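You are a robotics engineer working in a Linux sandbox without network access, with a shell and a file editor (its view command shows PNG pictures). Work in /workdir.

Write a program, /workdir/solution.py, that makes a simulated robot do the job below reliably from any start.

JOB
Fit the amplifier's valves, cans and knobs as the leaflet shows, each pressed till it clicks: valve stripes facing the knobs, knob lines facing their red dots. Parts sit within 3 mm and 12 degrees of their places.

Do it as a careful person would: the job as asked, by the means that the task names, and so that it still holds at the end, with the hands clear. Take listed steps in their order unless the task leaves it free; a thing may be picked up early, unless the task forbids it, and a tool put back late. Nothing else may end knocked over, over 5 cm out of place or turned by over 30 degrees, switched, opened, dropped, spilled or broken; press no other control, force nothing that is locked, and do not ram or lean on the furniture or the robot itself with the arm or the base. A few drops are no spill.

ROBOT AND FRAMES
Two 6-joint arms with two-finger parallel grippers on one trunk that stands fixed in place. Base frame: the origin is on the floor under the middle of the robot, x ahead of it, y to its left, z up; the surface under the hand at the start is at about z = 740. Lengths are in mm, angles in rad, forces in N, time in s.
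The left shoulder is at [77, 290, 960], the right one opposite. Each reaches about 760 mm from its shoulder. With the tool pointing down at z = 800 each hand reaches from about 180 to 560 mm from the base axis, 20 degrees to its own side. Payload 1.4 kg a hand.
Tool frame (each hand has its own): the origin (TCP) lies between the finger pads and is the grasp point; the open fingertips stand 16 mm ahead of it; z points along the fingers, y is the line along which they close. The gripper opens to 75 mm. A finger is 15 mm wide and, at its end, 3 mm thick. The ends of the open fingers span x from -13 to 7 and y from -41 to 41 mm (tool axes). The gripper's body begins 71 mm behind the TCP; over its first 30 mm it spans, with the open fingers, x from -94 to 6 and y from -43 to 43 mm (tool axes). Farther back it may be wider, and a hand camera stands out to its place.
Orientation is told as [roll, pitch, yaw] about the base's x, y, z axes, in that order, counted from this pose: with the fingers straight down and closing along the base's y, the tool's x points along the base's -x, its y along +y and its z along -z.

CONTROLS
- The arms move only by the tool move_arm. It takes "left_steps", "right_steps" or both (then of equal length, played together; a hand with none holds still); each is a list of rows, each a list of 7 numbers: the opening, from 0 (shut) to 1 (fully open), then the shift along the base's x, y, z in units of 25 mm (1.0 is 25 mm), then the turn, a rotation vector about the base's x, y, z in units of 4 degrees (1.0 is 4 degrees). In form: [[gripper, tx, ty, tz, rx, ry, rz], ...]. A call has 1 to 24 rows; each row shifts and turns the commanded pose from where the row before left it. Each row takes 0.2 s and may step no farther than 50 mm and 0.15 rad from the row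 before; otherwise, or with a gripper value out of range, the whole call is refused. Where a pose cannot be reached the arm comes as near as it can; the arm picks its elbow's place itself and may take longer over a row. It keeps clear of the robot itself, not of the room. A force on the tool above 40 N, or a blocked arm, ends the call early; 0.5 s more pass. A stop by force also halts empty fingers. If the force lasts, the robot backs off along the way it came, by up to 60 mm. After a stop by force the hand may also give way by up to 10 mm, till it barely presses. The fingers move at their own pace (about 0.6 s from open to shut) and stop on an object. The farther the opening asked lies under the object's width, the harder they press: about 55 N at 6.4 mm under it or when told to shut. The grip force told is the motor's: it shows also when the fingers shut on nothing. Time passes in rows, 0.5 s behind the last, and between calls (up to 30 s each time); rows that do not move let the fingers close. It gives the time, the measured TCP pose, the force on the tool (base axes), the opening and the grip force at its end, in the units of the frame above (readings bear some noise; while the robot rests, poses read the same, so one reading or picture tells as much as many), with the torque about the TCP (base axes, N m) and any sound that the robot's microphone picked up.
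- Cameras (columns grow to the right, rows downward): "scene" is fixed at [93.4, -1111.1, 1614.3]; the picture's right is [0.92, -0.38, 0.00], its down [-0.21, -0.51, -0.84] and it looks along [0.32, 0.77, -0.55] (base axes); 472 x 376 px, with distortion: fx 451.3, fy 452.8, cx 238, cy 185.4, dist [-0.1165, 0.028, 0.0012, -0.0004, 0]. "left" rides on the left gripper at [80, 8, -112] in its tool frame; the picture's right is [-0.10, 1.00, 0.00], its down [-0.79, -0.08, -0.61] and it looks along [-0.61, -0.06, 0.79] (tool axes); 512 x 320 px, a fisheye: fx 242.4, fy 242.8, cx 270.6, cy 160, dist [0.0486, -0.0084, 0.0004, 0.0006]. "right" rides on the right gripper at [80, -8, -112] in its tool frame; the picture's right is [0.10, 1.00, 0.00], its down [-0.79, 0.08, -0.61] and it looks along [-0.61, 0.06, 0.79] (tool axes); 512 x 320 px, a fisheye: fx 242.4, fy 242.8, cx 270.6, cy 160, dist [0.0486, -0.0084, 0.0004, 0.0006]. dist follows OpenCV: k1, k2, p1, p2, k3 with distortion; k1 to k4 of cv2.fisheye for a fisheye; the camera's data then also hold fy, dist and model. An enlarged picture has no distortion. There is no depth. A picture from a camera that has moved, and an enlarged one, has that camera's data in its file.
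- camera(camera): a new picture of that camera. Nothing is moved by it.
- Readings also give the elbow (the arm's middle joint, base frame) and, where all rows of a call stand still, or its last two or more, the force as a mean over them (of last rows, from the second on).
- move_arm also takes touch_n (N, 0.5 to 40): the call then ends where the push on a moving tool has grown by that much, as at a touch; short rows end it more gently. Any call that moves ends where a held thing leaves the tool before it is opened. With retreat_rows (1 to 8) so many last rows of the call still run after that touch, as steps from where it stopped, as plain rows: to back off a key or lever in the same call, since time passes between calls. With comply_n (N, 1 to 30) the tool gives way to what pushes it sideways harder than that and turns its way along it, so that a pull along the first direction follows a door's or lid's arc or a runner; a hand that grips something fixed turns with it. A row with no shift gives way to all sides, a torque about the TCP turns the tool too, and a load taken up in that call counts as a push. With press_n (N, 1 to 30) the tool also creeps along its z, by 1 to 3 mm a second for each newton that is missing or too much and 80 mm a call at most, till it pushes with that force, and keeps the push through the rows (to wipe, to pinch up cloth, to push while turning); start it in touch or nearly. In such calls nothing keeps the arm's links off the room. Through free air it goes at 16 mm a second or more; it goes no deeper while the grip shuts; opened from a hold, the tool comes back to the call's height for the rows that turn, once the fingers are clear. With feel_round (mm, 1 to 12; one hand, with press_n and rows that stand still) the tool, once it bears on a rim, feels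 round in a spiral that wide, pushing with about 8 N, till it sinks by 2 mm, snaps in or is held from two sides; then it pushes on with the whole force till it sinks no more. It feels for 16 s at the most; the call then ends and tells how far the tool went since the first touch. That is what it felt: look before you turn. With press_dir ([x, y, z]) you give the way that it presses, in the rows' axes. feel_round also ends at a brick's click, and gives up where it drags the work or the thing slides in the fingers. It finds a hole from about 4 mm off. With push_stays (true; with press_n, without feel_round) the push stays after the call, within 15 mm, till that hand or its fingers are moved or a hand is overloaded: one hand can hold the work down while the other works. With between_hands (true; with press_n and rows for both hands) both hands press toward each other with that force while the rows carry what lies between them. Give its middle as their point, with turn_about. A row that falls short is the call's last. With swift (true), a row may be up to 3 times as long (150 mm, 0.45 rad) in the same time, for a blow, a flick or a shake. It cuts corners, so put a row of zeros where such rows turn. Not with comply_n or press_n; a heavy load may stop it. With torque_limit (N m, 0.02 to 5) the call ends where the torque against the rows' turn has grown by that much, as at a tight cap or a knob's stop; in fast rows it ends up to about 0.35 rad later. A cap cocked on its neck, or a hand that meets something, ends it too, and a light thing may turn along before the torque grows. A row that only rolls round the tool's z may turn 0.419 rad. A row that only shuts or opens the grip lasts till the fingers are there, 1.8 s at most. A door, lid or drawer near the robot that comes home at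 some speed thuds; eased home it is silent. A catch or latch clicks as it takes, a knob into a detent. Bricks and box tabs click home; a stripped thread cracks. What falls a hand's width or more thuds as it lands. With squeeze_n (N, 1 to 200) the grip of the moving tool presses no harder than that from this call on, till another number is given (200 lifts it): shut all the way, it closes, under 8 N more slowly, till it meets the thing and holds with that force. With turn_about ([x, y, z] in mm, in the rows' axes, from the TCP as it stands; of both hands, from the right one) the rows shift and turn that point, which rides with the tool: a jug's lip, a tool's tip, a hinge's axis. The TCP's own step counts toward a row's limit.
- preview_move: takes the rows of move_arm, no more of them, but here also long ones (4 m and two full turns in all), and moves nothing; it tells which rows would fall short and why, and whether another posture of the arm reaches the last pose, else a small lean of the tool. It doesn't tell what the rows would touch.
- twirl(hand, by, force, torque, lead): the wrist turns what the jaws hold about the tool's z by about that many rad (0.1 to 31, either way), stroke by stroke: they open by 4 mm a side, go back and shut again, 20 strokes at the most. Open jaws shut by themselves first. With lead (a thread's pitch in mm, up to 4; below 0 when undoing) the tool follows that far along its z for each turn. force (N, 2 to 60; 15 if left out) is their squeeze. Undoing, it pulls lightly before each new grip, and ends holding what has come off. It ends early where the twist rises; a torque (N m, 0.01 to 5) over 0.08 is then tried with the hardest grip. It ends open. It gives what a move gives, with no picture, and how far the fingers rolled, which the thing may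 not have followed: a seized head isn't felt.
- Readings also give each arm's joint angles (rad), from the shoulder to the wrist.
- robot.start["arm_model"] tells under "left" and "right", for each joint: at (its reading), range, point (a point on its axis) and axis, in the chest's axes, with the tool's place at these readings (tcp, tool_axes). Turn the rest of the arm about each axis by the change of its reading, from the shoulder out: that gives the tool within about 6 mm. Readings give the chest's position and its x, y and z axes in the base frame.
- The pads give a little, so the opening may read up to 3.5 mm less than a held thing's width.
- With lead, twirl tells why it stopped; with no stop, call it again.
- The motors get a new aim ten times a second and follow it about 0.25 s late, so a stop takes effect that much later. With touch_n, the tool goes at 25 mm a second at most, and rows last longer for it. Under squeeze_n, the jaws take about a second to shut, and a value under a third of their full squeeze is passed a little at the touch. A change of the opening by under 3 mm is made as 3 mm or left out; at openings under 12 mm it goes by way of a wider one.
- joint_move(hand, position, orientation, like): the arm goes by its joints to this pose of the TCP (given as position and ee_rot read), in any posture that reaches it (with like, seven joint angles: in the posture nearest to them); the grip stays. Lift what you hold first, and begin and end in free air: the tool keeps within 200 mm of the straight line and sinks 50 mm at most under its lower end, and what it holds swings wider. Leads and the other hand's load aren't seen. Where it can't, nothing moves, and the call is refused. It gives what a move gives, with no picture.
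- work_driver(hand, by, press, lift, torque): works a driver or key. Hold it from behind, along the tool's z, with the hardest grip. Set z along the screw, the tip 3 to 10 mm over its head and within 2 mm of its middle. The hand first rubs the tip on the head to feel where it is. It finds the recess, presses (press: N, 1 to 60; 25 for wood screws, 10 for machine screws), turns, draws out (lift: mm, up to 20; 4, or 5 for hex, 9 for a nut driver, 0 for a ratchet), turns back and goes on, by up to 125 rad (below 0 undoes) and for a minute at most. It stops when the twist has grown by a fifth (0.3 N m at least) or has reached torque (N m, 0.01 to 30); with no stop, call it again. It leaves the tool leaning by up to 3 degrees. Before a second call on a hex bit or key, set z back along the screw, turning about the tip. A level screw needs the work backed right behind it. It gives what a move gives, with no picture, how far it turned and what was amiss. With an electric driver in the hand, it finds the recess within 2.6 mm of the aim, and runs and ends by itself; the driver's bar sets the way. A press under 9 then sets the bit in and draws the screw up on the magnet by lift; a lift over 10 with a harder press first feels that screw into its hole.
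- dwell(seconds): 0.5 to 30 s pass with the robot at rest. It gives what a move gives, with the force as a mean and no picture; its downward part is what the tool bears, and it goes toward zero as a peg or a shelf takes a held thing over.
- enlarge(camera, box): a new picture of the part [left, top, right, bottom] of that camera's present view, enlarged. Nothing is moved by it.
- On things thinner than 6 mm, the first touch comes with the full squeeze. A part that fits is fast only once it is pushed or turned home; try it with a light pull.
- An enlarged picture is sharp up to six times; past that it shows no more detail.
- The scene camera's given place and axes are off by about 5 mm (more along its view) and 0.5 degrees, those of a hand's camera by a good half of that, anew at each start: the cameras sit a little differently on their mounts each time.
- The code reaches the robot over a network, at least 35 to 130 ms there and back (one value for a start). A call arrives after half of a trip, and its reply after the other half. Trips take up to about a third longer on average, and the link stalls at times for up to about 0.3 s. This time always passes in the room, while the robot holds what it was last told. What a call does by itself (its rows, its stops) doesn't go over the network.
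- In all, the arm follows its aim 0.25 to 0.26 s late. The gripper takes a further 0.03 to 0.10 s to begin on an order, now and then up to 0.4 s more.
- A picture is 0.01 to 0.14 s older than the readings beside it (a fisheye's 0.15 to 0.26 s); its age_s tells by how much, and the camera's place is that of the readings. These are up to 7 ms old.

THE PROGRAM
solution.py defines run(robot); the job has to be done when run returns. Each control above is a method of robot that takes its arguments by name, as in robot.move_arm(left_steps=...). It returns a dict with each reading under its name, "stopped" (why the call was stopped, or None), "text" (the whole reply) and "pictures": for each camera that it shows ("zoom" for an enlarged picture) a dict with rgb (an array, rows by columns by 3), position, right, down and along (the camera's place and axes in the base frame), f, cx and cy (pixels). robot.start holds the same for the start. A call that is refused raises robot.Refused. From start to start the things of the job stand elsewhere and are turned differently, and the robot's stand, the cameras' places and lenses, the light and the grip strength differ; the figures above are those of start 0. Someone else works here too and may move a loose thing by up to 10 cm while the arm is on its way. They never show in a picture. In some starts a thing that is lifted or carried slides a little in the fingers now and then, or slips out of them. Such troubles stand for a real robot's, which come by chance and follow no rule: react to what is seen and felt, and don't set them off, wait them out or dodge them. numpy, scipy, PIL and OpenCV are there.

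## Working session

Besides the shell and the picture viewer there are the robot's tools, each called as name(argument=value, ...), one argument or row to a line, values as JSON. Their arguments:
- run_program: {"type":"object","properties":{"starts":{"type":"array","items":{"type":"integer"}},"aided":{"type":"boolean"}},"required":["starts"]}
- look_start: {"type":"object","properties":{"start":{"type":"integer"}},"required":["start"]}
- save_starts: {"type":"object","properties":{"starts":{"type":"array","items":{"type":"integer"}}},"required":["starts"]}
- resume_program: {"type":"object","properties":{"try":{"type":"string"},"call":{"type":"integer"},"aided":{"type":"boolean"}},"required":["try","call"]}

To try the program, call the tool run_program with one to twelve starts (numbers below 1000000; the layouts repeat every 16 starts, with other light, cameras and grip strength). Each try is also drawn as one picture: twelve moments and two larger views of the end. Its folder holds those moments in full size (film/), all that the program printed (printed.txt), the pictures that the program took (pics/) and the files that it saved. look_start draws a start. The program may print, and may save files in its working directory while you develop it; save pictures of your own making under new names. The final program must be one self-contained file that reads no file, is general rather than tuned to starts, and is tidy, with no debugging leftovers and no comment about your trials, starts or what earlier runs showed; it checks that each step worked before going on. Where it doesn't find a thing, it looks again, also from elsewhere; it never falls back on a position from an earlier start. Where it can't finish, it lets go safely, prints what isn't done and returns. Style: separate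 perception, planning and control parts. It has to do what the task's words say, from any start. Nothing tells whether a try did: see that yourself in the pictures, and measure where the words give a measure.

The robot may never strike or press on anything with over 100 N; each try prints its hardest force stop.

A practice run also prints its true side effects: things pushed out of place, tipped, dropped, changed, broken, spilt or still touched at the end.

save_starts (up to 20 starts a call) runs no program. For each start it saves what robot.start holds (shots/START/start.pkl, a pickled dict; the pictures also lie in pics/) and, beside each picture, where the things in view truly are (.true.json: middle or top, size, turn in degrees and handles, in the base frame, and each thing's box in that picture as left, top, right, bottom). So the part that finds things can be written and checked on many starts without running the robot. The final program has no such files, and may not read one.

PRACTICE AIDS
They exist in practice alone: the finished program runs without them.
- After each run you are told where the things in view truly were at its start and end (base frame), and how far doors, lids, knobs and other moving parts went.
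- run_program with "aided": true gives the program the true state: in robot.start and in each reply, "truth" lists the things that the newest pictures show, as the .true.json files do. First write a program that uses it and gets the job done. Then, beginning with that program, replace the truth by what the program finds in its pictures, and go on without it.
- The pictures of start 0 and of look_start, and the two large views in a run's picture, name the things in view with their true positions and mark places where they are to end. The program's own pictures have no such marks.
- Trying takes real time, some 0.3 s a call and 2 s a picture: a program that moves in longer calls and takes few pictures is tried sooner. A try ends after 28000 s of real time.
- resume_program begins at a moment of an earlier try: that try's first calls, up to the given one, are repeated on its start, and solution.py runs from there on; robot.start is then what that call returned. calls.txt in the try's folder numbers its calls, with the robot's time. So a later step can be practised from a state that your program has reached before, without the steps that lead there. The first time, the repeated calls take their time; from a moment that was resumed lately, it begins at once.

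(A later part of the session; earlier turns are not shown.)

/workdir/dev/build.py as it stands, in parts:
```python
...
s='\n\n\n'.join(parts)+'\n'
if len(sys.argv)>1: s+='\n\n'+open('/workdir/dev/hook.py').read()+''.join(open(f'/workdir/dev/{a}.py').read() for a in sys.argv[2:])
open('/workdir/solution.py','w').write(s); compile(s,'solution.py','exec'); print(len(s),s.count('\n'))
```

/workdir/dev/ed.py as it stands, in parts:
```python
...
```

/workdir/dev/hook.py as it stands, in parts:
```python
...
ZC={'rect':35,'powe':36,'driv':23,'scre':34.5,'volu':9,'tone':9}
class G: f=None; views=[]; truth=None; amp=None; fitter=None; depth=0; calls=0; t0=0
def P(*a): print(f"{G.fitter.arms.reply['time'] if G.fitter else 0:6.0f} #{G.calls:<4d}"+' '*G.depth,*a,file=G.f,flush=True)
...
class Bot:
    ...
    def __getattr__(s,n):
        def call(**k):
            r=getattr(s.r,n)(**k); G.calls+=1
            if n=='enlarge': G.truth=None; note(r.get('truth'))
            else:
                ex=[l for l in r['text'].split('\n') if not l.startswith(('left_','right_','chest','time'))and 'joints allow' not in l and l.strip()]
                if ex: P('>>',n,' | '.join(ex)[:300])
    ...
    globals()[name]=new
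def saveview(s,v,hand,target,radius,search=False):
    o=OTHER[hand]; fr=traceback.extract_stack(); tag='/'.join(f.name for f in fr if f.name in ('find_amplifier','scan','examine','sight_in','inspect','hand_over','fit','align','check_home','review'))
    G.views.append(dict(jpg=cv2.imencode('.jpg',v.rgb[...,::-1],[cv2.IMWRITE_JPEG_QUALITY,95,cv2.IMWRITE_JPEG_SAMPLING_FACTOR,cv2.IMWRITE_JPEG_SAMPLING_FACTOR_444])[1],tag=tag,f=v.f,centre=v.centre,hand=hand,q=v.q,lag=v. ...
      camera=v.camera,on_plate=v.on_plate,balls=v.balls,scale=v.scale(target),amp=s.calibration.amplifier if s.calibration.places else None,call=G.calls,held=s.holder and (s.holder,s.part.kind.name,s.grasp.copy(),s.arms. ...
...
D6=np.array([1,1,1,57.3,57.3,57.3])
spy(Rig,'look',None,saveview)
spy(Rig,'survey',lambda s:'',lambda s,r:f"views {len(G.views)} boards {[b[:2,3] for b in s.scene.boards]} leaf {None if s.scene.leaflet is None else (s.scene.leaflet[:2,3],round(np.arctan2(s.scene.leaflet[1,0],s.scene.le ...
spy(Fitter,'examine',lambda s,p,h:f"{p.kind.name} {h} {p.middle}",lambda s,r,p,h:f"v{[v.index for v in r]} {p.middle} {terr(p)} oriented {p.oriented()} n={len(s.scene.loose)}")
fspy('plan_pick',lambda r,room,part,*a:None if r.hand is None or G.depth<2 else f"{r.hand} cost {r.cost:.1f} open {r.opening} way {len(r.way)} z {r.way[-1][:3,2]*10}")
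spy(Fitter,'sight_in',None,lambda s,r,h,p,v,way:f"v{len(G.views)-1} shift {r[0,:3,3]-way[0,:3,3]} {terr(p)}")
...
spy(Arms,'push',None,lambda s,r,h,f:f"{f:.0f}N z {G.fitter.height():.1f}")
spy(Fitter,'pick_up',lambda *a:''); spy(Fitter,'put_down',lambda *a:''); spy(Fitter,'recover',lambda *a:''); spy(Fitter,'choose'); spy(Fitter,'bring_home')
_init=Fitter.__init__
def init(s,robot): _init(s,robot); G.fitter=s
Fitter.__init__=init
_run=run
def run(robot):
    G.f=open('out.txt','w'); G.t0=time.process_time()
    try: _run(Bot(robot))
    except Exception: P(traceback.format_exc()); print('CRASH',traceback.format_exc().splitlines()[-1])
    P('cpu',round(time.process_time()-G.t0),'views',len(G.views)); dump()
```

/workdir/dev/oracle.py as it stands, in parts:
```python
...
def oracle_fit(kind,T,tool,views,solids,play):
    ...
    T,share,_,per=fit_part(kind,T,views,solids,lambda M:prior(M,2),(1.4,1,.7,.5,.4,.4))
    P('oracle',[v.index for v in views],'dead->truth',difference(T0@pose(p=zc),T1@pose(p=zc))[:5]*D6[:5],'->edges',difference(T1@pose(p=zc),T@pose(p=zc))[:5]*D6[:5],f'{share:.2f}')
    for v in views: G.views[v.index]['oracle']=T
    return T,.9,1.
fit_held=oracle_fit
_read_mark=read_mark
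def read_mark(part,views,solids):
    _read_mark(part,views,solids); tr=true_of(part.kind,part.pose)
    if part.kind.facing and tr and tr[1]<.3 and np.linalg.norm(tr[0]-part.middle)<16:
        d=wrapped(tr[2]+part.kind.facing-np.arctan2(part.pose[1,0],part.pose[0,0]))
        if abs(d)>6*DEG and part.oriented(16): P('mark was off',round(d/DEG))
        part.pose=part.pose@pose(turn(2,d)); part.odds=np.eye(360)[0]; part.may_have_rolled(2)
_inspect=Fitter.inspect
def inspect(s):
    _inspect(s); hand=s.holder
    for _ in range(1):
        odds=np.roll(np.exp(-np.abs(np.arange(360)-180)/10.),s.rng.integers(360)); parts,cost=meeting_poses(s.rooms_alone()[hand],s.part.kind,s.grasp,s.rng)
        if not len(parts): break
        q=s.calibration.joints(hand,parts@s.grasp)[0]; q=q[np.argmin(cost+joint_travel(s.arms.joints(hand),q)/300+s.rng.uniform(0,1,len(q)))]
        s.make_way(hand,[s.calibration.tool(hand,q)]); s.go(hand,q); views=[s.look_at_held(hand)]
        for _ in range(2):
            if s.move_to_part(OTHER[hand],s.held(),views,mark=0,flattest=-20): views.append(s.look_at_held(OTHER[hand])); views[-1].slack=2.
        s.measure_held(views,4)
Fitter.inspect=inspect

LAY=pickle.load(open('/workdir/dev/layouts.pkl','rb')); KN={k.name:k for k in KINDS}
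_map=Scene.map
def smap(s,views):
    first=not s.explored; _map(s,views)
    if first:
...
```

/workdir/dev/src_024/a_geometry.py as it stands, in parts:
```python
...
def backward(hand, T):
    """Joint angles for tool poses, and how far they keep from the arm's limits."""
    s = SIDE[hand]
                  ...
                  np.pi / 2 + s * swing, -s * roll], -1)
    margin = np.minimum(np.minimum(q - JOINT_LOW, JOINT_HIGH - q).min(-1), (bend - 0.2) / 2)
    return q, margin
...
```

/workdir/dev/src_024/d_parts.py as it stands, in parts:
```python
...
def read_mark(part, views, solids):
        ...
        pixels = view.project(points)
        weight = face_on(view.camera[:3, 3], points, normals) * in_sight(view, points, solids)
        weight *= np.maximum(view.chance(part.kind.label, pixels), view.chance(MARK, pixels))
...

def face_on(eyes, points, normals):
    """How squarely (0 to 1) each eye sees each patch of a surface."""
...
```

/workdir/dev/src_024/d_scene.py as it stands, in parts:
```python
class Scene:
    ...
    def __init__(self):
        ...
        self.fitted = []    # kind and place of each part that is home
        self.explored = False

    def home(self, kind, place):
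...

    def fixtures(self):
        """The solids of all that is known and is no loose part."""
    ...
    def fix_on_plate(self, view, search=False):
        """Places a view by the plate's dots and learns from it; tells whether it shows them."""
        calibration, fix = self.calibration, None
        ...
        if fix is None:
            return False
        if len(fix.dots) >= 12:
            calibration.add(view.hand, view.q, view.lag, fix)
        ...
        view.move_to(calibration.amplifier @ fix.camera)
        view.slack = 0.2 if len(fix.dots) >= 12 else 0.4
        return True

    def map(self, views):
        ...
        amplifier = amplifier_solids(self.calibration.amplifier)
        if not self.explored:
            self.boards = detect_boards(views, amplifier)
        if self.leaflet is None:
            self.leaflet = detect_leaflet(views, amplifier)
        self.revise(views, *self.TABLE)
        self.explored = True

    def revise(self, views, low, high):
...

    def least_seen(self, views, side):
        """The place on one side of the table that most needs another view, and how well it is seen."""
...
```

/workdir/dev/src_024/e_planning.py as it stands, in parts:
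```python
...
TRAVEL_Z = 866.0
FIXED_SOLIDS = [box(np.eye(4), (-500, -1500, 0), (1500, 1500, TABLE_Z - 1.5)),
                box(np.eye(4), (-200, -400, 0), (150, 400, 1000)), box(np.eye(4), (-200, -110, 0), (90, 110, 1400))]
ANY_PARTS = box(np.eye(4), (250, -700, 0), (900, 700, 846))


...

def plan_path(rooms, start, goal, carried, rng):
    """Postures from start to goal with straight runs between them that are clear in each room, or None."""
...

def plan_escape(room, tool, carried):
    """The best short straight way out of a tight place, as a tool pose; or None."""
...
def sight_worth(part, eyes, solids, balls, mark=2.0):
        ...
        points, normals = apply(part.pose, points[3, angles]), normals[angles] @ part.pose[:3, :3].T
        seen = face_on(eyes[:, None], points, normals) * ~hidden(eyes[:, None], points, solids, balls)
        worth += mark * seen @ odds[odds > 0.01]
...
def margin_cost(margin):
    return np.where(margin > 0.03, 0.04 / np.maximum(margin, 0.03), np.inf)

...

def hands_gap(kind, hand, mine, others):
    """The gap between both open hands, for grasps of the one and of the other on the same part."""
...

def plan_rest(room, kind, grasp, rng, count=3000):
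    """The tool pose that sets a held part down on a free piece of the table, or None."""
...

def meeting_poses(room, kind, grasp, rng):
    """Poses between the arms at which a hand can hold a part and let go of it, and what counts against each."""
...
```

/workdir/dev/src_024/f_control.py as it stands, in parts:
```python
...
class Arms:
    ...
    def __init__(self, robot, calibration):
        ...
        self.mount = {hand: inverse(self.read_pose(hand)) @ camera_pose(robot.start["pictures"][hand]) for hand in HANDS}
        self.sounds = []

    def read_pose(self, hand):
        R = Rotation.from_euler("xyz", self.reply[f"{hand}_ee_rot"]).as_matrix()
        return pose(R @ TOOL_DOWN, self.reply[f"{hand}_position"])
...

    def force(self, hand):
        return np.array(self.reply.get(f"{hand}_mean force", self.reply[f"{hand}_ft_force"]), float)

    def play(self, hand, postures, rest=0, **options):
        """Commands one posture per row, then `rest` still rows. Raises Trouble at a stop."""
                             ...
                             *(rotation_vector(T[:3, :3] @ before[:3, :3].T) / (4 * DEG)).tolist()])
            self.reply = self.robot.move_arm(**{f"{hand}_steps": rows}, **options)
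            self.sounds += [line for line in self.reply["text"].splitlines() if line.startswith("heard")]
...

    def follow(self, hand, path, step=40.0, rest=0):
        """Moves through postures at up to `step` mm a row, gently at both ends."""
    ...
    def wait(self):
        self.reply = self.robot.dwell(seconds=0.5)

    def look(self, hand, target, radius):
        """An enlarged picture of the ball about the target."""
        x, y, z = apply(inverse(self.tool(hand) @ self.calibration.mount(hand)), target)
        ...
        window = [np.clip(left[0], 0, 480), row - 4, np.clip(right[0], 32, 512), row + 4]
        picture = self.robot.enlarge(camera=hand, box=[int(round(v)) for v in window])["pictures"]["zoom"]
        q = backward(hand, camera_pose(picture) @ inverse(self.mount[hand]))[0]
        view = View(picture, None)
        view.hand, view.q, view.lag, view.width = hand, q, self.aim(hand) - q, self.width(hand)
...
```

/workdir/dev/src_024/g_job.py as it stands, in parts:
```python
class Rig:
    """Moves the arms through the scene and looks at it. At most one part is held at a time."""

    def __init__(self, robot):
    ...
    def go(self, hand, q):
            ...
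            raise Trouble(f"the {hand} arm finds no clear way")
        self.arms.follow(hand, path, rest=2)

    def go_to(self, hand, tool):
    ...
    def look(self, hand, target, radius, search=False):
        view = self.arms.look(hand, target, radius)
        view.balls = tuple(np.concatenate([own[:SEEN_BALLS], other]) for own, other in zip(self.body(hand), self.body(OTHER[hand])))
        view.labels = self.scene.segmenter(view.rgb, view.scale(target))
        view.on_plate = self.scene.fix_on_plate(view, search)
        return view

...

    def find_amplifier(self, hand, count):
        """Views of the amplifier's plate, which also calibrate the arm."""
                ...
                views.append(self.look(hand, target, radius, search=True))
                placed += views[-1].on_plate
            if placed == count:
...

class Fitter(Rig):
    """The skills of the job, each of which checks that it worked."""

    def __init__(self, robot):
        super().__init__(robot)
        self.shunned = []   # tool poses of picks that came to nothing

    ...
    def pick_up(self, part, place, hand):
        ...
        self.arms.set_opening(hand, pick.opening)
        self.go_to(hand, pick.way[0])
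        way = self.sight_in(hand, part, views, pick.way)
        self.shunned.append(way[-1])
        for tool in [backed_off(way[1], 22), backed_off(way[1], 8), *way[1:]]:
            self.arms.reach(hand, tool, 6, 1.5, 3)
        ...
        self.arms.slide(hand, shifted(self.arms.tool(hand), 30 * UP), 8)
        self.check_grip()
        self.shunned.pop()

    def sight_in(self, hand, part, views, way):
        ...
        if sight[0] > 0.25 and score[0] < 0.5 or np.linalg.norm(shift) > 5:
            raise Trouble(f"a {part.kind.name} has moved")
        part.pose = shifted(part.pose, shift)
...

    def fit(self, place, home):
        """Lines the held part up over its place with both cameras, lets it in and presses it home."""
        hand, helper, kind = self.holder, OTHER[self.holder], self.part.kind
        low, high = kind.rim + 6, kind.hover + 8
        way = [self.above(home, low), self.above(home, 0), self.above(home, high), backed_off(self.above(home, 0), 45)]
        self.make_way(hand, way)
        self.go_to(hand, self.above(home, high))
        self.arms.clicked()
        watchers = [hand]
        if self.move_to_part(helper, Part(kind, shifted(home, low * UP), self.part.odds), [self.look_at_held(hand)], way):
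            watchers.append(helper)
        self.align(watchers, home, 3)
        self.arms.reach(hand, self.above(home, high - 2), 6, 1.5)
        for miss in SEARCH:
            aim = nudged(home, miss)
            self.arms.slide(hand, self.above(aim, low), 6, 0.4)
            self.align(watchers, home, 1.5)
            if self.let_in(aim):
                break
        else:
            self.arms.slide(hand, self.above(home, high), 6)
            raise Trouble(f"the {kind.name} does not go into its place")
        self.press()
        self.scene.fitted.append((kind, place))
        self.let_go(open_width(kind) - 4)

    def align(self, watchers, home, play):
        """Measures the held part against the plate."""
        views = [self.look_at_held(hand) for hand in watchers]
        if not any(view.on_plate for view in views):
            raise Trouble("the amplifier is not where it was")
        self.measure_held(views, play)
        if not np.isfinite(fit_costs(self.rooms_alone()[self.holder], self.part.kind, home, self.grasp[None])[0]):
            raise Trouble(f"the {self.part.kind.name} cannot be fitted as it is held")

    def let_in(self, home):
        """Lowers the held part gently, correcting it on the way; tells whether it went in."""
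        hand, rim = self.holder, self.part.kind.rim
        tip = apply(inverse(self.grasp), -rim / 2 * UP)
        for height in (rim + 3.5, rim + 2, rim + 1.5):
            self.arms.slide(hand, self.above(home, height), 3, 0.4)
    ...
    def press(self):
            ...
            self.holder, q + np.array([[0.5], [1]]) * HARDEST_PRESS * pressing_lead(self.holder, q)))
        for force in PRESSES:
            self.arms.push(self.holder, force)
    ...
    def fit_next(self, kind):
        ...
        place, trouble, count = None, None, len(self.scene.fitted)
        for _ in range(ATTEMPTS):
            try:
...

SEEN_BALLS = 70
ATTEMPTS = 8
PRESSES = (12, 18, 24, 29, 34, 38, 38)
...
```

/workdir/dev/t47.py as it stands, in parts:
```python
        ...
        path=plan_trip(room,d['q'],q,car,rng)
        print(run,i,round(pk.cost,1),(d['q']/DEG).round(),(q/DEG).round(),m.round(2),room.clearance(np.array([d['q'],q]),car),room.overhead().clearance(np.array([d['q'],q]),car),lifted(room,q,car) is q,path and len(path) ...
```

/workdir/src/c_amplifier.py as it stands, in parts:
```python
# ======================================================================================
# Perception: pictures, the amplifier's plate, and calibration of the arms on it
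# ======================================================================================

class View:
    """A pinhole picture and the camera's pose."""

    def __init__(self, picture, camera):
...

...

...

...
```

```bash
cd /workdir && python - <<'E'
import sys; sys.path.insert(0,'dev')
from ed import *
sub('a_geometry','''    """Joint angles for tool poses, and how far they keep from the arm's limits."""''','''    """Joint angles for tool poses, and how far they keep from the limits and from a straight elbow, which sways."""''')
sub('a_geometry','(bend - 0.2) / 2','(bend - 0.38) / 2')
# ---- planning
sub('e_planning','''FIXED_SOLIDS = [box(np.eye(4), (-500, -1500, 0), (1500, 1500, TABLE_Z - 1.5)),
                box(np.eye(4), (-200, -400, 0), (150, 400, 1000)), box(np.eye(4), (-200, -110, 0), (90, 110, 1400))]
''','''FIXED_SOLIDS = [box(np.eye(4), (-500, -1500, 0), (1500, 1500, TABLE_Z - 1.5)),
                box(np.eye(4), (-200, -400, 0), (150, 400, 905)), box(np.eye(4), (-200, -110, 0), (90, 110, 1400)),
                *(drum(pose(p=shoulder), 70, -100, 40) for shoulder in SHOULDERS.values())]
''')
between('e_planning','def plan_path(','def plan_escape(','''def clear_run(rooms, start, goal, carried):
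    """A test for straight runs between postures, which must gain room as they leave the start and the goal."""
    ends = [room.clearance(np.array([start, goal]), carried) for room in rooms]

    def clear(a, b):
        q = np.linspace(a, b, int(joint_travel(a, b) / 10) + 2)
        gained = 0.08 * np.stack([joint_travel(start, q), joint_travel(goal, q)], 1)
        return all(np.all(room.clearance(q, carried) >= np.minimum((end + gained).min(1) - 1, 16))
                   for room, end in zip(rooms, ends))

    return clear


def sprout(hand, tree, start, goal, rng):
    """A path of a tree of paths and a posture to extend it by: toward a random posture, or by a short lift."""
    branch = tree[rng.integers(len(tree))]
    aim, margin = backward(hand, shifted(forward(hand, branch[-1]), rng.uniform(8, 50) * unit(rng.normal(size=3) + UP)))
    if margin > 0.01 and rng.uniform() < 3 / (3 + len(tree)) + 0.1:
        return branch, aim
    aim = start + rng.uniform() * (goal - start) + rng.normal(size=6) * [0.25, 0.3, 0.3, 0.4, 0.4, 0.5]
    aim = np.clip(aim - [0, 0.3, 0, 0, 0, 0], JOINT_LOW + [0, 0.5, 0.8, 0.1, 0.3, 0.1], JOINT_HIGH - [0, 0, 0.4, 0.1, 0.3, 0.1])
    branch = min(tree, key=lambda path: joint_travel(path[-1], aim))
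    return branch, branch[-1] + (aim - branch[-1]) * min(1, rng.uniform(40, 250) / joint_travel(branch[-1], aim))


def plan_path(rooms, start, goal, carried, rng):
    """Postures from start to goal with straight runs between them that are clear in each room, or None."""
    clear = clear_run(rooms, start, goal, carried)
    if clear(start, goal):
        return [start, goal]
    trees = [[[start]], [[goal]]]
    for attempt in range(500):
        grown, other = trees[attempt % 2], trees[1 - attempt % 2]
        branch, aim = sprout(rooms[0].hand, grown, start, goal, rng)
        if not clear(branch[-1], aim):
            continue
        grown.append(branch + [aim])
        meets = min(other, key=lambda path: joint_travel(path[-1], aim))
        if clear(aim, meets[-1]):
            path = branch + [aim] + meets[::-1]
            path = path[::-1] if attempt % 2 else path
            short, i = [start], 0
            while i < len(path) - 1:
                i = next(j for j in range(len(path) - 1, i, -1) if j == i + 1 or clear(path[i], path[j]))
                short.append(path[i])
            return short
    return None


def lifted(room, q, carried):
    """A posture above q in which the hand would pass over loose parts; q itself if there is none."""
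    tool = room.calibration.tool(room.hand, q)
    rise = TRAVEL_Z - np.min(apply(tool, carried[:, :3])[:, 2] - carried[:, 3])
    inward = unit((SHOULDERS[room.hand] - tool[:3, 3]) * [1, 1, 0])
    shifts = np.array([rise * (share * UP + back * inward) for share in (1, 0.6) for back in (0, 0.5, 1)])
    tools = pose(tool[:3, :3], tool[:3, 3] + shifts)
    margin, gap = room.rate(tools, carried)
    good = room.calibration.joints(room.hand, tools)[0][(margin > 0.05) & (gap > 16) & (rise > 15)]
    return next((high for high in good if clear_run([room], q, high, carried)(q, high)), good[0] if len(good) else q)


def plan_trip(room, start, goal, carried, rng):
    """Postures that lead to the goal, well above the table unless the way is short; or None."""
    stops = [start, goal]
    if joint_travel(start, goal) > 170:
        stops[1:1] = [lifted(room, q, carried) for q in stops]
    path = []
    for a, b in zip(stops, stops[1:]):
        leg = plan_path([room, room.overhead()], a, b, carried, rng) or plan_path([room], a, b, carried, rng)
        if not leg:
            return None
        path += leg[1:] * (a is not b)
    return path


''')
sub('e_planning','''    return np.where(margin > 0.03, 0.04 / np.maximum(margin, 0.03), np.inf)''','''    return np.where(margin > 0.03, 0.04 / np.maximum(margin, 0.03) + 25 * np.maximum(0.1 - margin, 0), np.inf)''')
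sub('e_planning','''def hands_gap(''','''def can_seat(room, kind, tool):
    """Whether a hand that holds a part can be at a tool pose at all."""
    q, margin = room.calibration.joints(room.hand, tool[None])
    return margin[0] > 0 and room.clearance(q, hand_balls(room.hand, kind.width))[0] > -2


def hands_gap(''')
between('e_planning','def plan_rest(','def meeting_poses(','''def plan_rest(room, kind, grasp, rng, count=6000):
    """The tool pose that sets a held part down on a free piece of the table, or None.
    If the hand cannot lay it flat, it may be let go on an edge."""
    lean = rng.choice((0, 0, 0, 0, -15, 15, -30, 30, -45, 45), count) * DEG
    tilt = lean + rng.choice((90,) if kind.is_valve else (0, 90, 180), count) * DEG
    R = turn(2, rng.uniform(0, 7, count)) @ turn(1, tilt) @ turn(2, rng.uniform(0, 7, count))
    depth = np.max([radius * np.abs(np.sin(tilt)) - (z - kind.top / 2) * np.cos(tilt)
                    for radius, *ends in kind.drums for z in ends], 0)
    middles = np.stack([rng.uniform(340, 600, count), SIDE[room.hand] * rng.uniform(100, 500, count), TABLE_Z + depth + 1], 1)
    parts = pose(R, middles) @ pose(p=-kind.middle)
    space = np.min([solid.distance(middles) for solid in room.solids[1:]], 0) - kind.top / 2
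    cost = np.where(space > 25, 30 / np.maximum(space, 1) + 1 - R[:, 2, 2] + 8 * np.abs(lean), np.inf)
    some = np.isfinite(cost)
    cost[some] += stay_cost(room, kind, parts[some], parts[some] @ grasp, open_width(kind), 30)
    return parts[np.argmin(cost)] @ grasp if np.isfinite(cost.min()) else None


''')
sub('e_planning','seen = face_on(eyes[:, None], points, normals) *','seen = face_on(kind, eyes[:, None], points, normals) *')
sub('d_parts','weight = face_on(view.camera[:3, 3], points, normals)','weight = face_on(part.kind, view.camera[:3, 3], points, normals)')
between('d_parts','def face_on(',None,'''def face_on(kind, eyes, points, normals):
    """How well (0 to 1) each eye would see a mark at each point of a part; a knob's top glares when seen aslant."""
    return np.clip(2.5 * np.sum(unit(eyes - points) * normals, -1) - (0.4 if kind.is_valve else 0.85), 0, 1)
''')
# ---- control
sub('f_control','''        self.sounds = []

''','''        self.sounds = []
        self.rows = {hand: 0 for hand in HANDS}     # played since the commanded pose was last set outright

''')
between('f_control','''            self.reply = self.robot.move_arm(''','    def follow(','''            self.rows[hand] += len(rows)
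            try:
                self.reply = self.robot.move_arm(**{f"{hand}_steps": rows})
                why = self.reply["stopped"] or "a row fell short" * ("out of reach" in self.reply["text"])
                self.sounds += [line for line in self.reply["text"].splitlines() if line.startswith("heard")]
            except self.robot.Refused as refusal:
                why = str(refusal)
            if why:
                self.wait()
                self.set_command(hand, self.read_pose(hand))
                raise Trouble(f"the {hand} arm: {why}")

    def set_command(self, hand, T):
        """Sets the commanded pose outright, which clears the errors that rows add up."""
        self.command[hand] = T
        angles = Rotation.from_matrix(T[:3, :3] @ TOOL_DOWN).as_euler("xyz")
        try:
            self.reply = self.robot.joint_move(hand=hand, position=T[:3, 3].tolist(), orientation=angles.tolist(),
                                               like=self.reply[f"{hand}_joint angles"])
            self.rows[hand] = 0
        except self.robot.Refused:
            self.wait()

    def travel(self, hand, path):
        """Moves through free air and comes to rest."""
        self.follow(hand, path, rest=2)
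        if self.rows[hand] > 80:
            self.set_command(hand, self.command[hand])

''')
sub('f_control','def play(self, hand, postures, rest=0, **options):','def play(self, hand, postures, rest=0):')
between('f_control','''        picture = self.robot.enlarge(''','''        view = View(''','''        for _ in range(4):
            picture = self.robot.enlarge(camera=hand, box=[int(round(v)) for v in window])["pictures"]["zoom"]
            tool = camera_pose(picture) @ inverse(self.mount[hand])
            if distance(tool, self.read_pose(hand))[0] < 0.6:
                break
            self.wait()     # the arm is still moving, and the picture is older than its readings
        q = backward(hand, tool)[0]
''')
sub('f_control','"""An enlarged picture of the ball about the target."""','"""An enlarged picture of the ball about the target, from an arm at rest."""')
E
tail -2 dev/net4.log; cd dev; sed -i 's/print(run,i,round(pk.cost,1)/print(run,i,round(float(pk.cost),1)/' t47.py; python t47.py
```

```text
9500 1669 [0.4574 0.0191 0.0128 0.0056]
10000 1765 [0.4731 0.0197 0.0117 0.0057]
024_start0 272 7.1 [-25.  24. 116. -12.  61. -70.] [-20.  59.  66.  25.  58. -42.] 0.29 [40.   15.09] [ 40.   -68.14] False 2 0.1
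024_start0 272 5.7 [-25.  24. 116. -12.  61. -70.] [-20.  59.  66.  25.  58. -42.] 0.29 [40.   15.09] [ 40.   -68.14] False 2 0.1
024_start0 275 7.0 [  3.  39.  81.  28. 128.   4.] [-21.  58.  68.  24.  56. -43.] 0.3 [40.   15.11] [ 40.   -67.88] False 3 0.1
024_start0 275 5.6 [  3.  39.  81.  28. 128.   4.] [-21.  58.  68.  24.  56. -43.] 0.3 [40.   15.11] [ 40.   -67.88] False 3 0.1
024_start0 278 7.1 [  1.  33.  95.  11. 116. 103.] [-21.  58.  69.  22.  55. -42.] 0.31 [40.   15.12] [ 40.   -69.38] False 3 0.1
024_start0 278 5.7 [  1.  33.  95.  11. 116. 103.] [-21.  58.  69.  22.  55. -42.] 0.31 [40.   15.12] [ 40.   -69.38] False 3 0.1
024_start2 171 1.5 [ 20.  23. 110.  12. 111. -69.] [ -0.  61.  45.  76.  90. 106.] 0.1 [40.    7.61] [ 40.   -19.05] False 4 1.0
024_start2 171 7.7 [ 20.  23. 110.  12. 111. -69.] [ -7.  37.  90.  28.  52. -50.] 0.49 [40.   17.94] [40.   -5.43] False 4 0.2
```

```bash
cd /workdir && python - <<'E'
import sys; sys.path.insert(0,'dev')
from ed import *
# ---- control: one place for calls
between('f_control','''            try:
                self.reply = self.robot.move_arm(''','''    def travel(''','''            why = self.call("move_arm", **{f"{hand}_steps": rows})
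            if why:
                self.wait()
                self.set_command(hand, self.read_pose(hand))
                raise Trouble(f"the {hand} arm: {why}")

    def set_command(self, hand, T):
        """Sets the commanded pose outright, which clears the errors that rows add up."""
        angles = Rotation.from_matrix(T[:3, :3] @ TOOL_DOWN).as_euler("xyz")
        self.command[hand] = T
        if not self.call("joint_move", hand=hand, position=T[:3, 3].tolist(), orientation=angles.tolist(),
                         like=self.reply[f"{hand}_joint angles"]):
            self.rows[hand] = 0

''')
sub('f_control','''    def force(self, hand):
        return np.array(self.reply.get(f"{hand}_mean force", self.reply[f"{hand}_ft_force"]), float)
''','''    def call(self, control, **arguments):
        """Runs a control and keeps its readings and sounds; tells what went wrong, if anything."""
        try:
            self.reply = getattr(self.robot, control)(**arguments)
        except self.robot.Refused as refusal:
            return f"refused: {refusal}"
        self.sounds += [line for line in self.reply["text"].splitlines() if line.startswith("heard")]
        return self.reply["stopped"] or "a row fell short" * ("out of reach" in self.reply["text"])
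''')
sub('f_control','self.reply = self.robot.dwell(seconds=0.5)','self.call("dwell", seconds=0.5)')
# ---- calibration: settled places stay put
sub('c_amplifier','''            out = [x[:2 * count]]
''','''            out = [x[:2 * count], (x - start)[2 * count:] * settled]
''')
sub('c_amplifier','''        count = len(self.EXPECTED)

''','''        count = len(self.EXPECTED)
        seen_at = [sighting[-1] for hand in HANDS for sighting in self.sightings[hand]]
        settled = np.repeat(np.where(np.bincount(seen_at, minlength=len(self.places)) > 12, 100, 1e-3), 3)

''')
sub('c_amplifier','''        self.on_plate = False  # whether the plate's dots have placed it
''','''        self.dots = 0       # how many of the plate's dots have placed it
''')
sub('d_scene','''"""Places a view by the plate's dots and learns from it; tells whether it shows them."""''','''"""Places a view by the plate's dots, if it shows them, and learns from it."""''')
sub('d_scene','''            return False
        if len''','''            return
        if len''')
sub('d_scene','''        view.slack = 0.2 if len(fix.dots) >= 12 else 0.4
        return True
''','''        view.dots, view.slack = len(fix.dots), 0.2 if len(fix.dots) >= 12 else 0.5

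    def fix_like(self, view, anchor):
        """Places a view by an earlier one from the same posture, if that saw more of the plate."""
        if anchor.dots > view.dots and joint_travel(anchor.q, view.q) < 6:
            view.move_to(anchor.camera @ inverse(self.calibration.camera(anchor)) @ self.calibration.camera(view))
            view.dots, view.slack = anchor.dots, anchor.slack
''')
sub('d_scene','''    def fixtures(self):''','''    def complete(self):
        """Whether all things of the job have been found."""
        return self.leaflet is not None and all(len(self.loose_parts(kind)) >= len(self.open_places(kind)) for kind in KINDS)

    def fixtures(self):''')
sub('d_scene','''        if not self.explored:
            self.boards = detect_boards(views, amplifier)
        if self.leaflet is None:
            self.leaflet = detect_leaflet(views, amplifier)
        self.revise(views, *self.TABLE)
        self.explored = True
''','''        if not self.fitted:
            self.boards = detect_boards(views, amplifier)
        if not self.fitted or self.leaflet is None:
            self.leaflet = detect_leaflet(views, amplifier)
        self.revise(views, *self.TABLE)
''')
sub('d_scene','''        self.explored = False
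''','')
sub('d_scene','''    def least_seen(''','''    def strike_missing(self, views):
        """Takes each part off the fitted ones that the views show not to be in its place."""
        for kind, place in list(self.fitted):
            home = self.home(kind, place)
            others = [solid for solid in self.solids() if solid.distance(apply(home, kind.middle)) > 0]
            (score,), (sight,) = agreement(kind, home[None], views, others)
            if sight > 1 and score < 0.2 and not (kind is DRIVER and (CAN, place) in self.fitted):
                print(f"A {kind.name} is no longer in its place.")
                self.fitted.remove((kind, place))

    def least_seen(''')
# ---- job
sub('g_job','''class Rig:
    """Moves the arms through the scene and looks at it. At most one part is held at a time."""
''','''# ======================================================================================
# The job
# ======================================================================================

class Rig:
    """Moves the arms through the scene and looks at it. At most one part is held at a time."""
    SEEN_BALLS = 70     # a hand's camera sees only so many of its own arm's balls
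''')
sub('g_job','own[:SEEN_BALLS]','own[:self.SEEN_BALLS]')
sub('g_job','''        self.arms.follow(hand, path, rest=2)
''','''        self.arms.travel(hand, path)
''')
sub('g_job','''        view.on_plate = self.scene.fix_on_plate(view, search)
''','''        self.scene.fix_on_plate(view, search)
''')
sub('g_job','placed += views[-1].on_plate','placed += views[-1].dots >= 12')
between('g_job','    def find_amplifier(','class Fitter','''    def find_amplifier(self, hand):
        """Views of the amplifier's plate, as many as it takes to calibrate the arm."""
        views, placed, count = [], 0, max(1, 6 - len(self.calibration.sightings[hand]))
        self.park(OTHER[hand])
        for attempt in range(count + 8):
            if placed or (self.calibration.places and attempt < 2):
                target, radius, distances = self.calibration.amplifier[:3, 3], 150, (200, 300)
            else:
                target, radius, distances = np.array([470, 0, PLATE_Z]) + 100 * CIRCLE[attempt * 137 % 360] * (attempt > 1), 210, (260, 330)
            if self.move_to_view(hand, target, distances, views, flattest=40 if placed else 55):
                views.append(self.look(hand, target, radius, search=True))
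                placed += views[-1].dots >= 12
            if placed == count:
                return views
        raise Trouble("the amplifier is not to be seen")

    def scan(self, hand, views, enough):
        """Adds views of the leaflet, and of a hand's side of the table until all of it is seen well enough."""
        mine = []
        self.park(OTHER[hand])
        for _ in range(10):
            target, seen = self.scene.least_seen(views, SIDE[hand])
            if seen > enough:
                break
            if self.move_to_view(hand, target, (260, 400), mine[-3:], flattest=35):
                mine.append(self.look(hand, target, 210))
                views.append(mine[-1])
        for side in (-1, 1) * (self.scene.leaflet is None):
            target = np.array([780, 130 * side + 60 * SIDE[hand], 860])
            if self.move_to_view(hand, target, (380, 520), [], flattest=15):
                views.append(self.look(hand, target, 330))

    def survey(self):
        """Looks over the whole table, and again more closely while a thing is missing."""
        views = []
        for turn_, enough in enumerate((2.2, 3.6)):
            for hand in HANDS[::(-1) ** turn_]:
                views += [] if turn_ else self.find_amplifier(hand)
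                self.scan(hand, views, enough)
            for view in views:
                if not view.dots:
                    view.move_to(self.calibration.camera(view))
                view.slack = 1.5
            self.scene.map(views)
            if self.scene.complete():
                return

    def review(self):
        """Looks the amplifier over to see that the fitted parts are still in their places."""
        views, target = [], self.calibration.amplifier[:3, 3] + 20 * UP
        for hand in HANDS:
            self.park(OTHER[hand])
            for _ in range(2):
                if self.move_to_view(hand, target, (230, 330), views, flattest=40):
                    views.append(self.look(hand, target, 170))
        self.scene.strike_missing(views)


''')
sub('g_job','turn_','sweep',0)
sub('g_job','''    """The skills of the job, each of which checks that it worked."""
''','''    """The skills of the job, each of which checks that it worked."""
    ATTEMPTS = 14
    PRESSES = (25, 30, 35, 39, 43)
    SEARCH = [(0, 0, 0), (0, 0, 0), (1.3, 0, 0), (-1.3, 0, 0), (0, 1.3, 0), (0, -1.3, 0), (0, 0, 10), (0, 0, -10)]  # x, y, degrees
''')
sub('g_job','''        self.go_to(hand, pick.way[0])
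        way = self.sight_in(hand, part, views, pick.way)
        self.shunned.append(way[-1])
''','''        self.shunned.append(pick.way[-1])
        self.go_to(hand, pick.way[0])
        way = self.sight_in(hand, part, views, pick.way)
''')
sub('g_job','''        self.check_grip()
        self.shunned.pop()
''','''        self.check_grip()
''')
sub('g_job','''            raise Trouble(f"a {part.kind.name} has moved")''','''            self.shunned.pop()
            raise Trouble(f"a {part.kind.name} has moved")''')
sub('g_job',"# tool poses of picks that came to nothing","# tool poses of the picks tried since the last part went home")
between('g_job','    def fit(self','    def let_in(','''    def fit(self, place, home):
        """Brings the held part over its place, lets it in, presses it home and lets go."""
        hand, kind = self.holder, self.part.kind
        anchor = self.approach(home)
        try:
            self.insert(home, anchor)
            self.press()
        except Trouble:
            if self.gripping(hand, kind):
                self.arms.slide(hand, shifted(self.arms.tool(hand), max(kind.hover + 8 - self.height(), 1) * UP), 6)
            raise
        self.scene.fitted.append((kind, place))
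        self.shunned = []
        self.let_go(open_width(kind) - 4)

    def approach(self, home):
        """Takes the held part to just above its place, after posting the other hand's camera
        where it sees that place. Gives that camera's view of the plate, or None."""
        hand, helper, kind = self.holder, OTHER[self.holder], self.part.kind
        low, high, places = kind.rim + 6, kind.hover + 8, len(self.calibration.places)
        way = [self.above(home, low), self.above(home, 0), self.above(home, high), backed_off(self.above(home, 0), 45)]
        self.make_way(hand, way)
        self.go(hand, lifted(self.room(hand), self.calibration.joints(hand, way[2])[0], self.carried(hand)))
        views, anchor = [self.look(hand, home[:3, 3], 120, search=True)], None
        hovering = Part(kind, shifted(home, low * UP), self.part.odds)
        for _ in range(3):
            if self.move_to_part(helper, hovering, views, way, flattest=22):
                anchor = self.look(helper, home[:3, 3] + 15 * UP, 95, search=True)
                views.append(anchor)
                if anchor.dots >= 8:
                    break
        if not any(view.dots for view in views):
            self.find_amplifier(helper)
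        if len(self.calibration.places) > places:
            raise Trouble("the amplifier has moved")
        self.go_to(hand, way[2])
        return anchor

    def insert(self, home, anchor):
        """Lines the held part up with its place and lets it in, trying round about if it does not go."""
        hand, kind = self.holder, self.part.kind
        self.arms.clicked()
        self.align(home, anchor, 3)
        self.arms.reach(hand, self.above(home, kind.hover + 6), 6, 1.5)
        for x, y, roll in self.SEARCH:
            aim = home @ pose(turn(2, roll * DEG), (x, y, 0))
            self.arms.slide(hand, self.above(aim, kind.rim + 6), 6, 0.4)
            self.align(home, anchor, 1.5)
            if self.let_in(aim):
                return
        raise Trouble(f"the {kind.name} does not go into its place")

    def align(self, home, anchor, play):
        """Measures the held part against the plate, with both cameras if the other is at its post."""
        hand, kind = self.holder, self.part.kind
        views = [self.look_at_held(hand)]
        if anchor and joint_travel(anchor.q, self.arms.joints(anchor.hand)) < 6:
            views.append(self.look_at_held(anchor.hand))
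            self.scene.fix_like(views[-1], anchor)
        for view in views:
            view.slack = view.slack if view.dots else 1.5
        self.measure_held(views, play)
        if not all(can_seat(self.rooms_alone()[hand], kind, self.above(home, height)) for height in (0, kind.rim + 6)):
            raise Trouble(f"the {kind.name} cannot be fitted as it is held")

''')
sub('g_job','for force in PRESSES:','for force in self.PRESSES:')
sub('g_job','range(ATTEMPTS)','range(self.ATTEMPTS)')
between('g_job','SEEN_BALLS = 70\nATT',None,'''def run(robot):
    fitter = Fitter(robot)
    try:
        for _ in range(3):
            for kind in KINDS:
                while fitter.scene.open_places(kind):
                    fitter.fit_next(kind)
            fitter.review()
            if not any(map(fitter.scene.open_places, KINDS)):
                break
    except Trouble as trouble:
        print(f"Stopping: {trouble}.")
    fitter.finish()
    missing = [kind.name for kind in KINDS for _ in fitter.scene.open_places(kind)]
    print("Not fitted: " + ", ".join(missing) + "." if missing else "All parts are fitted and have clicked home.")
''')
E
grep -n "on_plate\|explored\|\.relax\|\.force(" src/[a-g]*.py dev/hook.py dev/oracle.py dev/rv.py dev/label6.py dev/labelkit.py dev/edges.py; tail -1 dev/net4.log
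```

```text
src/d_scene.py:40:    def fix_on_plate(self, view, search=False):
src/g_job.py:90:        self.scene.fix_on_plate(view, search)
dev/hook.py:53:      camera=v.camera,on_plate=v.on_plate,balls=v.balls,scale=v.scale(target),amp=s.calibration.amplifier if s.calibration.places else None,call=G.calls,held=s.holder and (s.holder,s.part.kind.name,s.grasp.copy(),s.arms.tool(s.holder),id(s.part),s.part.oriented()),fitted=[(k.name,p) for k,p in s.scene.fitted],loose=[(p.kind.name,p.pose.copy(),p.oriented()) for p in s.scene.loose],boards=list(s.scene.boards),leaflet=s.scene.leaflet)); v.index=len(G.views)-1
dev/hook.py:62:fspy('fit_held',lambda r,kind,T,tool,views,sol,play:f"v{[(v.index,v.hand[0]+'P'*v.on_plate) for v in views]} play {play} d{difference(T@pose(p=kind.middle),r[0]@pose(p=kind.middle))[:5]*D6[:5]} score {r[1]:.2f} sight {r[2]:.2f} {terr(Part(kind,r[0]))}")
dev/oracle.py:12:    c,tilt,yaw=tr; T0=T; s=1. if any(v.on_plate for v in views) and len(views)>1 else 2.
dev/oracle.py:44:    first=not s.explored; _map(s,views)
dev/rv.py:9:    v=View(dict(rgb=np.ascontiguousarray(cv2.imdecode(d['jpg'],1)[...,::-1]),f=d['f'],cx=d['centre'][0],cy=d['centre'][1]),d['camera']); v.balls=d['balls']; v.hand=d['hand']; v.on_plate=d['on_plate']; v.q,v.lag=d['q'],d['lag']; v.d=d
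dev/label6.py:11:        v=mk(d,False); v.i=i; v.width=d['width']; old=v.camera; v.move_to(amp@inverse(d['amp'])@old if v.on_plate else cal.camera(v)); v.M=v.camera@inverse(old); v.slack=.3 if v.on_plate else 1.5
dev/label6.py:15:            h,n,g,tool,pid,ok=d['held']; kind=KN[n]; tool=v.camera@inverse(cal.mount(h)) if h==v.hand else v.M@tool if not v.on_plate else amp@inverse(d['amp'])@tool; c=apply(tool@inverse(g),zc(kind))
dev/label6.py:56:        cand=[inverse(v.held[3])@(v.M@v.d['oracle'] if v.hand==h or not v.on_plate else amp@inverse(v.d['amp'])@v.d['oracle']) if 'oracle' in v.d else inverse(v.held[2]) for v in vs]; vs_=vs[:14]
dev/label6.py:58:        for v in vs: v.slack=.4 if v.hand==h else 1 if v.on_plate else 2.5
dev/label6.py:84:            c=apply(o['T'],o['kind'].middle); s,val,share=shift_search(v,o['kind'],o['T'],sol(v,o)+(part_solids(v.hp[0],v.hp[1]) if v.held else []),1.2 if o['home'] and v.on_plate else 5) if v.inside(v.project(c),-40*v.scale(c)) and .55<v.scale(c)<12 else (np.zeros(2),0,0)
dev/label6.py:85:            sure=val>.42 and share>.25; parts.append([o['kind'],o['T'],s*sure,sure or (o['home'] and v.on_plate),o['mark']])
dev/label6.py:86:        good=[p[2] for p in parts if p[3]]; med=np.median(good,0) if good and not v.on_plate else np.zeros(2)
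dev/labelkit.py:18:    v=LView.__new__(LView); v.d=d; v.f=d['f']; v.centre=d['centre']; v.camera=d['camera']; v.size=np.array([512,512]); v.slack=.8; v.balls=d['balls']; v.hand=d['hand']; v.on_plate=d['on_plate']; v.q,v.lag=d['q'],d['lag']; return v
11000 1932 [0.454  0.0198 0.0109 0.0057]
```

```bash
cd /workdir && python - <<'E'
import sys; sys.path.insert(0,'dev')
from ed import *
H='/workdir/dev/hook.py'; O='/workdir/dev/oracle.py'
sub(H,'on_plate=v.on_plate','on_plate=v.dots>0,dots=v.dots')
sub(H,"v.hand[0]+'P'*v.on_plate","v.hand[0]+str(v.dots)")
sub(H,"class G: f=None;","class Cap(BaseException): pass\nclass G: cap=2000; f=None;")
sub(H,"            r=getattr(s.r,n)(**k); G.calls+=1\n","            if G.fitter and G.fitter.arms.reply['time']>G.cap: raise Cap()\n            try: r=getattr(s.r,n)(**k)\n            except s.Refused as e: P('REFUSED',n,e); raise\n            G.calls+=1\n")
sub(H,"if not l.startswith(('left_','right_','chest','time'))and","if not l.startswith(('left_','right_','chest','time','stops so far'))and")
sub(H,"    except Exception: P(","    except Cap: print('CAP',len(G.fitter.scene.fitted))\n    except Exception: P(")
sub(H,"'check_home','review'","'approach','review'")
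sub(H,"spy(Fitter,'pick_up',lambda *a:'');","spy(Rig,'review',lambda s:''); spy(Fitter,'approach',None,lambda s,r,home:f'anchor {r and (r.index,r.dots)}'); spy(Fitter,'pick_up',lambda *a:'');")
sub(H,"def saveview(s,v,hand,target,radius,search=False):\n","def saveview(s,v,hand,target,radius,search=False):\n    if G.calls-G.lastcall>1: P('retook',G.calls-G.lastcall,(v.q/DEG).round())\n")
sub(H,"spy(Rig,'look',None,saveview)","spy(Rig,'look',None,saveview)\n_look=Arms.look\ndef look(s,*a): G.lastcall=G.calls; return _look(s,*a)\nArms.look=look")
sub(H,"G.fitter=s\n","G.fitter=s\n")
sub(O,'any(v.on_plate for v in views)','any(v.dots for v in views)')
sub(O,'first=not s.explored;','first=not s.fitted;')
sub('/workdir/dev/rv.py',"v.on_plate=d['on_plate'];","v.on_plate=d['on_plate']; v.dots=d.get('dots',12*v.on_plate);")
s=open(O).read()
c=s[:s.index("    P('oracle'")]+'''    for v in views: G.views[v.index]['oracle']=T
    return T,share,1.
_real=fit_held
def fit_held(kind,T,tool,views,solids,play):
    r=_real(kind,T,tool,views,solids,play); o=oracle_fit(kind,r[0] if r[1]>.5 else T,tool,views,solids,play)
    if o[1]: d=(r[0]-o[0])[:3]; P('  vs edges: foot',d@(0,0,-7*kind.is_valve,1),'axis',d[:,2]/DEG,f'{o[1]:.2f}')
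    return r
_read_mark=read_mark
def read_mark(part,views,solids):
    _read_mark(part,views,solids); tr=true_of(part.kind,part.pose)
    if part.kind.facing and tr and tr[1]<.3 and np.linalg.norm(tr[0]-part.middle)<16:
        d=wrapped(tr[2]+part.kind.facing-np.arctan2(part.pose[1,0],part.pose[0,0]))
        if abs(d)>6*DEG and part.oriented(16): P('mark was off',round(d/DEG),part.kind.name)
LAY=pickle.load(open('/workdir/dev/layouts.pkl','rb')); KN={k.name:k for k in KINDS}
_map=Scene.map
def smap(s,views):
    _map(s,views)
    if not s.fitted and G.amp is not None:
        L=min(LAY.values(),key=lambda L:np.linalg.norm(L['amp']-G.amp)); W=true_frame()
        P('leaf err',None if s.leaflet is None else difference(W@L['leaf'],s.leaflet)[[0,1,5]]*[1,1,57],'boards',[float(min(np.linalg.norm((W@b)[:3,3]-x[:3,3]) for b in L['boards']).round(1)) for x in s.boards])
        ps=[Part(KN[n],W@T) for n,T,*_ in L['parts']]
        for p in ps:
            if not any(q.kind is p.kind and np.linalg.norm(q.middle-p.middle)<15 for q in s.loose): P('MISSED',p.kind.name,p.middle)
        for p in s.loose:
            if not any(q.kind is p.kind and np.linalg.norm(q.middle-p.middle)<15 for q in ps): P('FALSE',p.kind.name,p.middle)
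Scene.map=smap
'''
open('/workdir/dev/compare.py','w').write(c)
E
cat > dev/t49.py <<'E'
"""survey detection offline: python t49.py runs..."""
from rv import *
LAY=pickle.load(open('/workdir/dev/layouts.pkl','rb')); AMPS=pickle.load(open('/workdir/dev/amps.pkl','rb'))
for run in sys.argv[1:]:
    D=load(run); S=Scene(); cal=S.calibration; cal.terms,cal.places=D['cal']; V=[]; t=time.time()
    for d in D['views']:
        if d['tag'] not in('find_amplifier','scan'): break
        v=mk(d); v.slack=1.5; v.move_to(cal.camera(v)); V.append(v)
    S.map(V); L=LAY[int(run.split('start')[1])%16]; W=cal.amplifier@inverse(L['amp']); ps=[Part(KN[n],W@T) for n,T,*_ in L['parts']]
    print(run,len(V),'leaf',None if S.leaflet is None else difference(W@L['leaf'],S.leaflet)[[0,1,5]]*[1,1,57],'boards',[float(min(np.linalg.norm((W@b)[:3,3]-x[:3,3]) for b in L['boards']).round(1)) for x in S.boards],
      'MISSED',[(p.kind.name,p.middle.round()) for p in ps if not any(q.kind is p.kind and np.linalg.norm(q.middle-p.middle)<15 for q in S.loose)],'FALSE',[(p.kind.name,p.middle.round()) for p in S.loose if not any(q.kind is p.kind and np.linalg.norm(q.middle-p.middle)<15 for q in ps)],round(time.time()-t))
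E
sleep 280; tail -1 dev/net4.log
```

```text
12500 2197 [0.4199 0.0145 0.0108 0.0045]
```

```bash
cd /workdir && while pgrep -f "dev/net.py\|net.py" >/dev/null; do sleep 5; done; tail -1 dev/net4.log; python dev/pack.py dev/net4.pkl 8 && cd dev && (python t49.py 024_start0 024_start2 > /tmp/a.txt & python t49.py 024_start5 024_start11; wait; cat /tmp/a.txt)
```

```text
13000 2285 [0.4252 0.017  0.0112 0.0051]
65440
024_start5 31 leaf [2.62 4.85 0.04] boards [3.0, 1.9] MISSED [('driver valve', array([ 554., -409.,  755.])), ('tone knob', array([454., 288., 767.]))] FALSE [] 24
024_start11 29 leaf [-18.39  70.9   19.84] boards [2.0, 1.5] MISSED [] FALSE [] 23
024_start0 32 leaf [ 6.36 28.3   9.1 ] boards [2.8, 1.2] MISSED [('tone knob', array([448., 174., 767.]))] FALSE [] 27
024_start2 30 leaf [-0.49 11.18 -3.52] boards [3.0, 1.0] MISSED [] FALSE [] 24
```

```bash
cd /workdir/dev && cat > t50.py <<'E'
from rv import *
LAY=pickle.load(open('/workdir/dev/layouts.pkl','rb'))
run=sys.argv[1]; D=load(run); S=Scene(); cal=S.calibration; cal.terms,cal.places=D['cal']; V=[]
for d in D['views']:
    if d['tag'] not in('find_amplifier','scan'): break
    v=mk(d); v.slack=1.5; v.move_to(cal.camera(v)); V.append(v)
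L=LAY[int(run.split('start')[1])%16]; W=cal.amplifier@inverse(L['amp']); T=detect_leaflet(V,amplifier_solids(cal.amplifier)); ims=[]; lab=[]
for i in np.argsort([-v.labels[LEAFLET].mean() for v in V])[:8]:
    v=V[i]; im=painted((255*(v.rgb/255.)**.7).astype(np.uint8),v.labels)
    for M,col in ((W@L['leaf'],(0,255,0)),(T,(255,0,0))):
        for p in v.project(apply(M,hull_points(v,M,SHEET,6)[0])): cv2.circle(im,tuple(int(a) for a in np.clip(p,-999,999)),2,col,-1)
    ims.append(im); lab.append(str(i))
sheet(ims,cols=4,size=400,labels=lab)
E
python t50.py 024_start11
```

```text
(no output)
```

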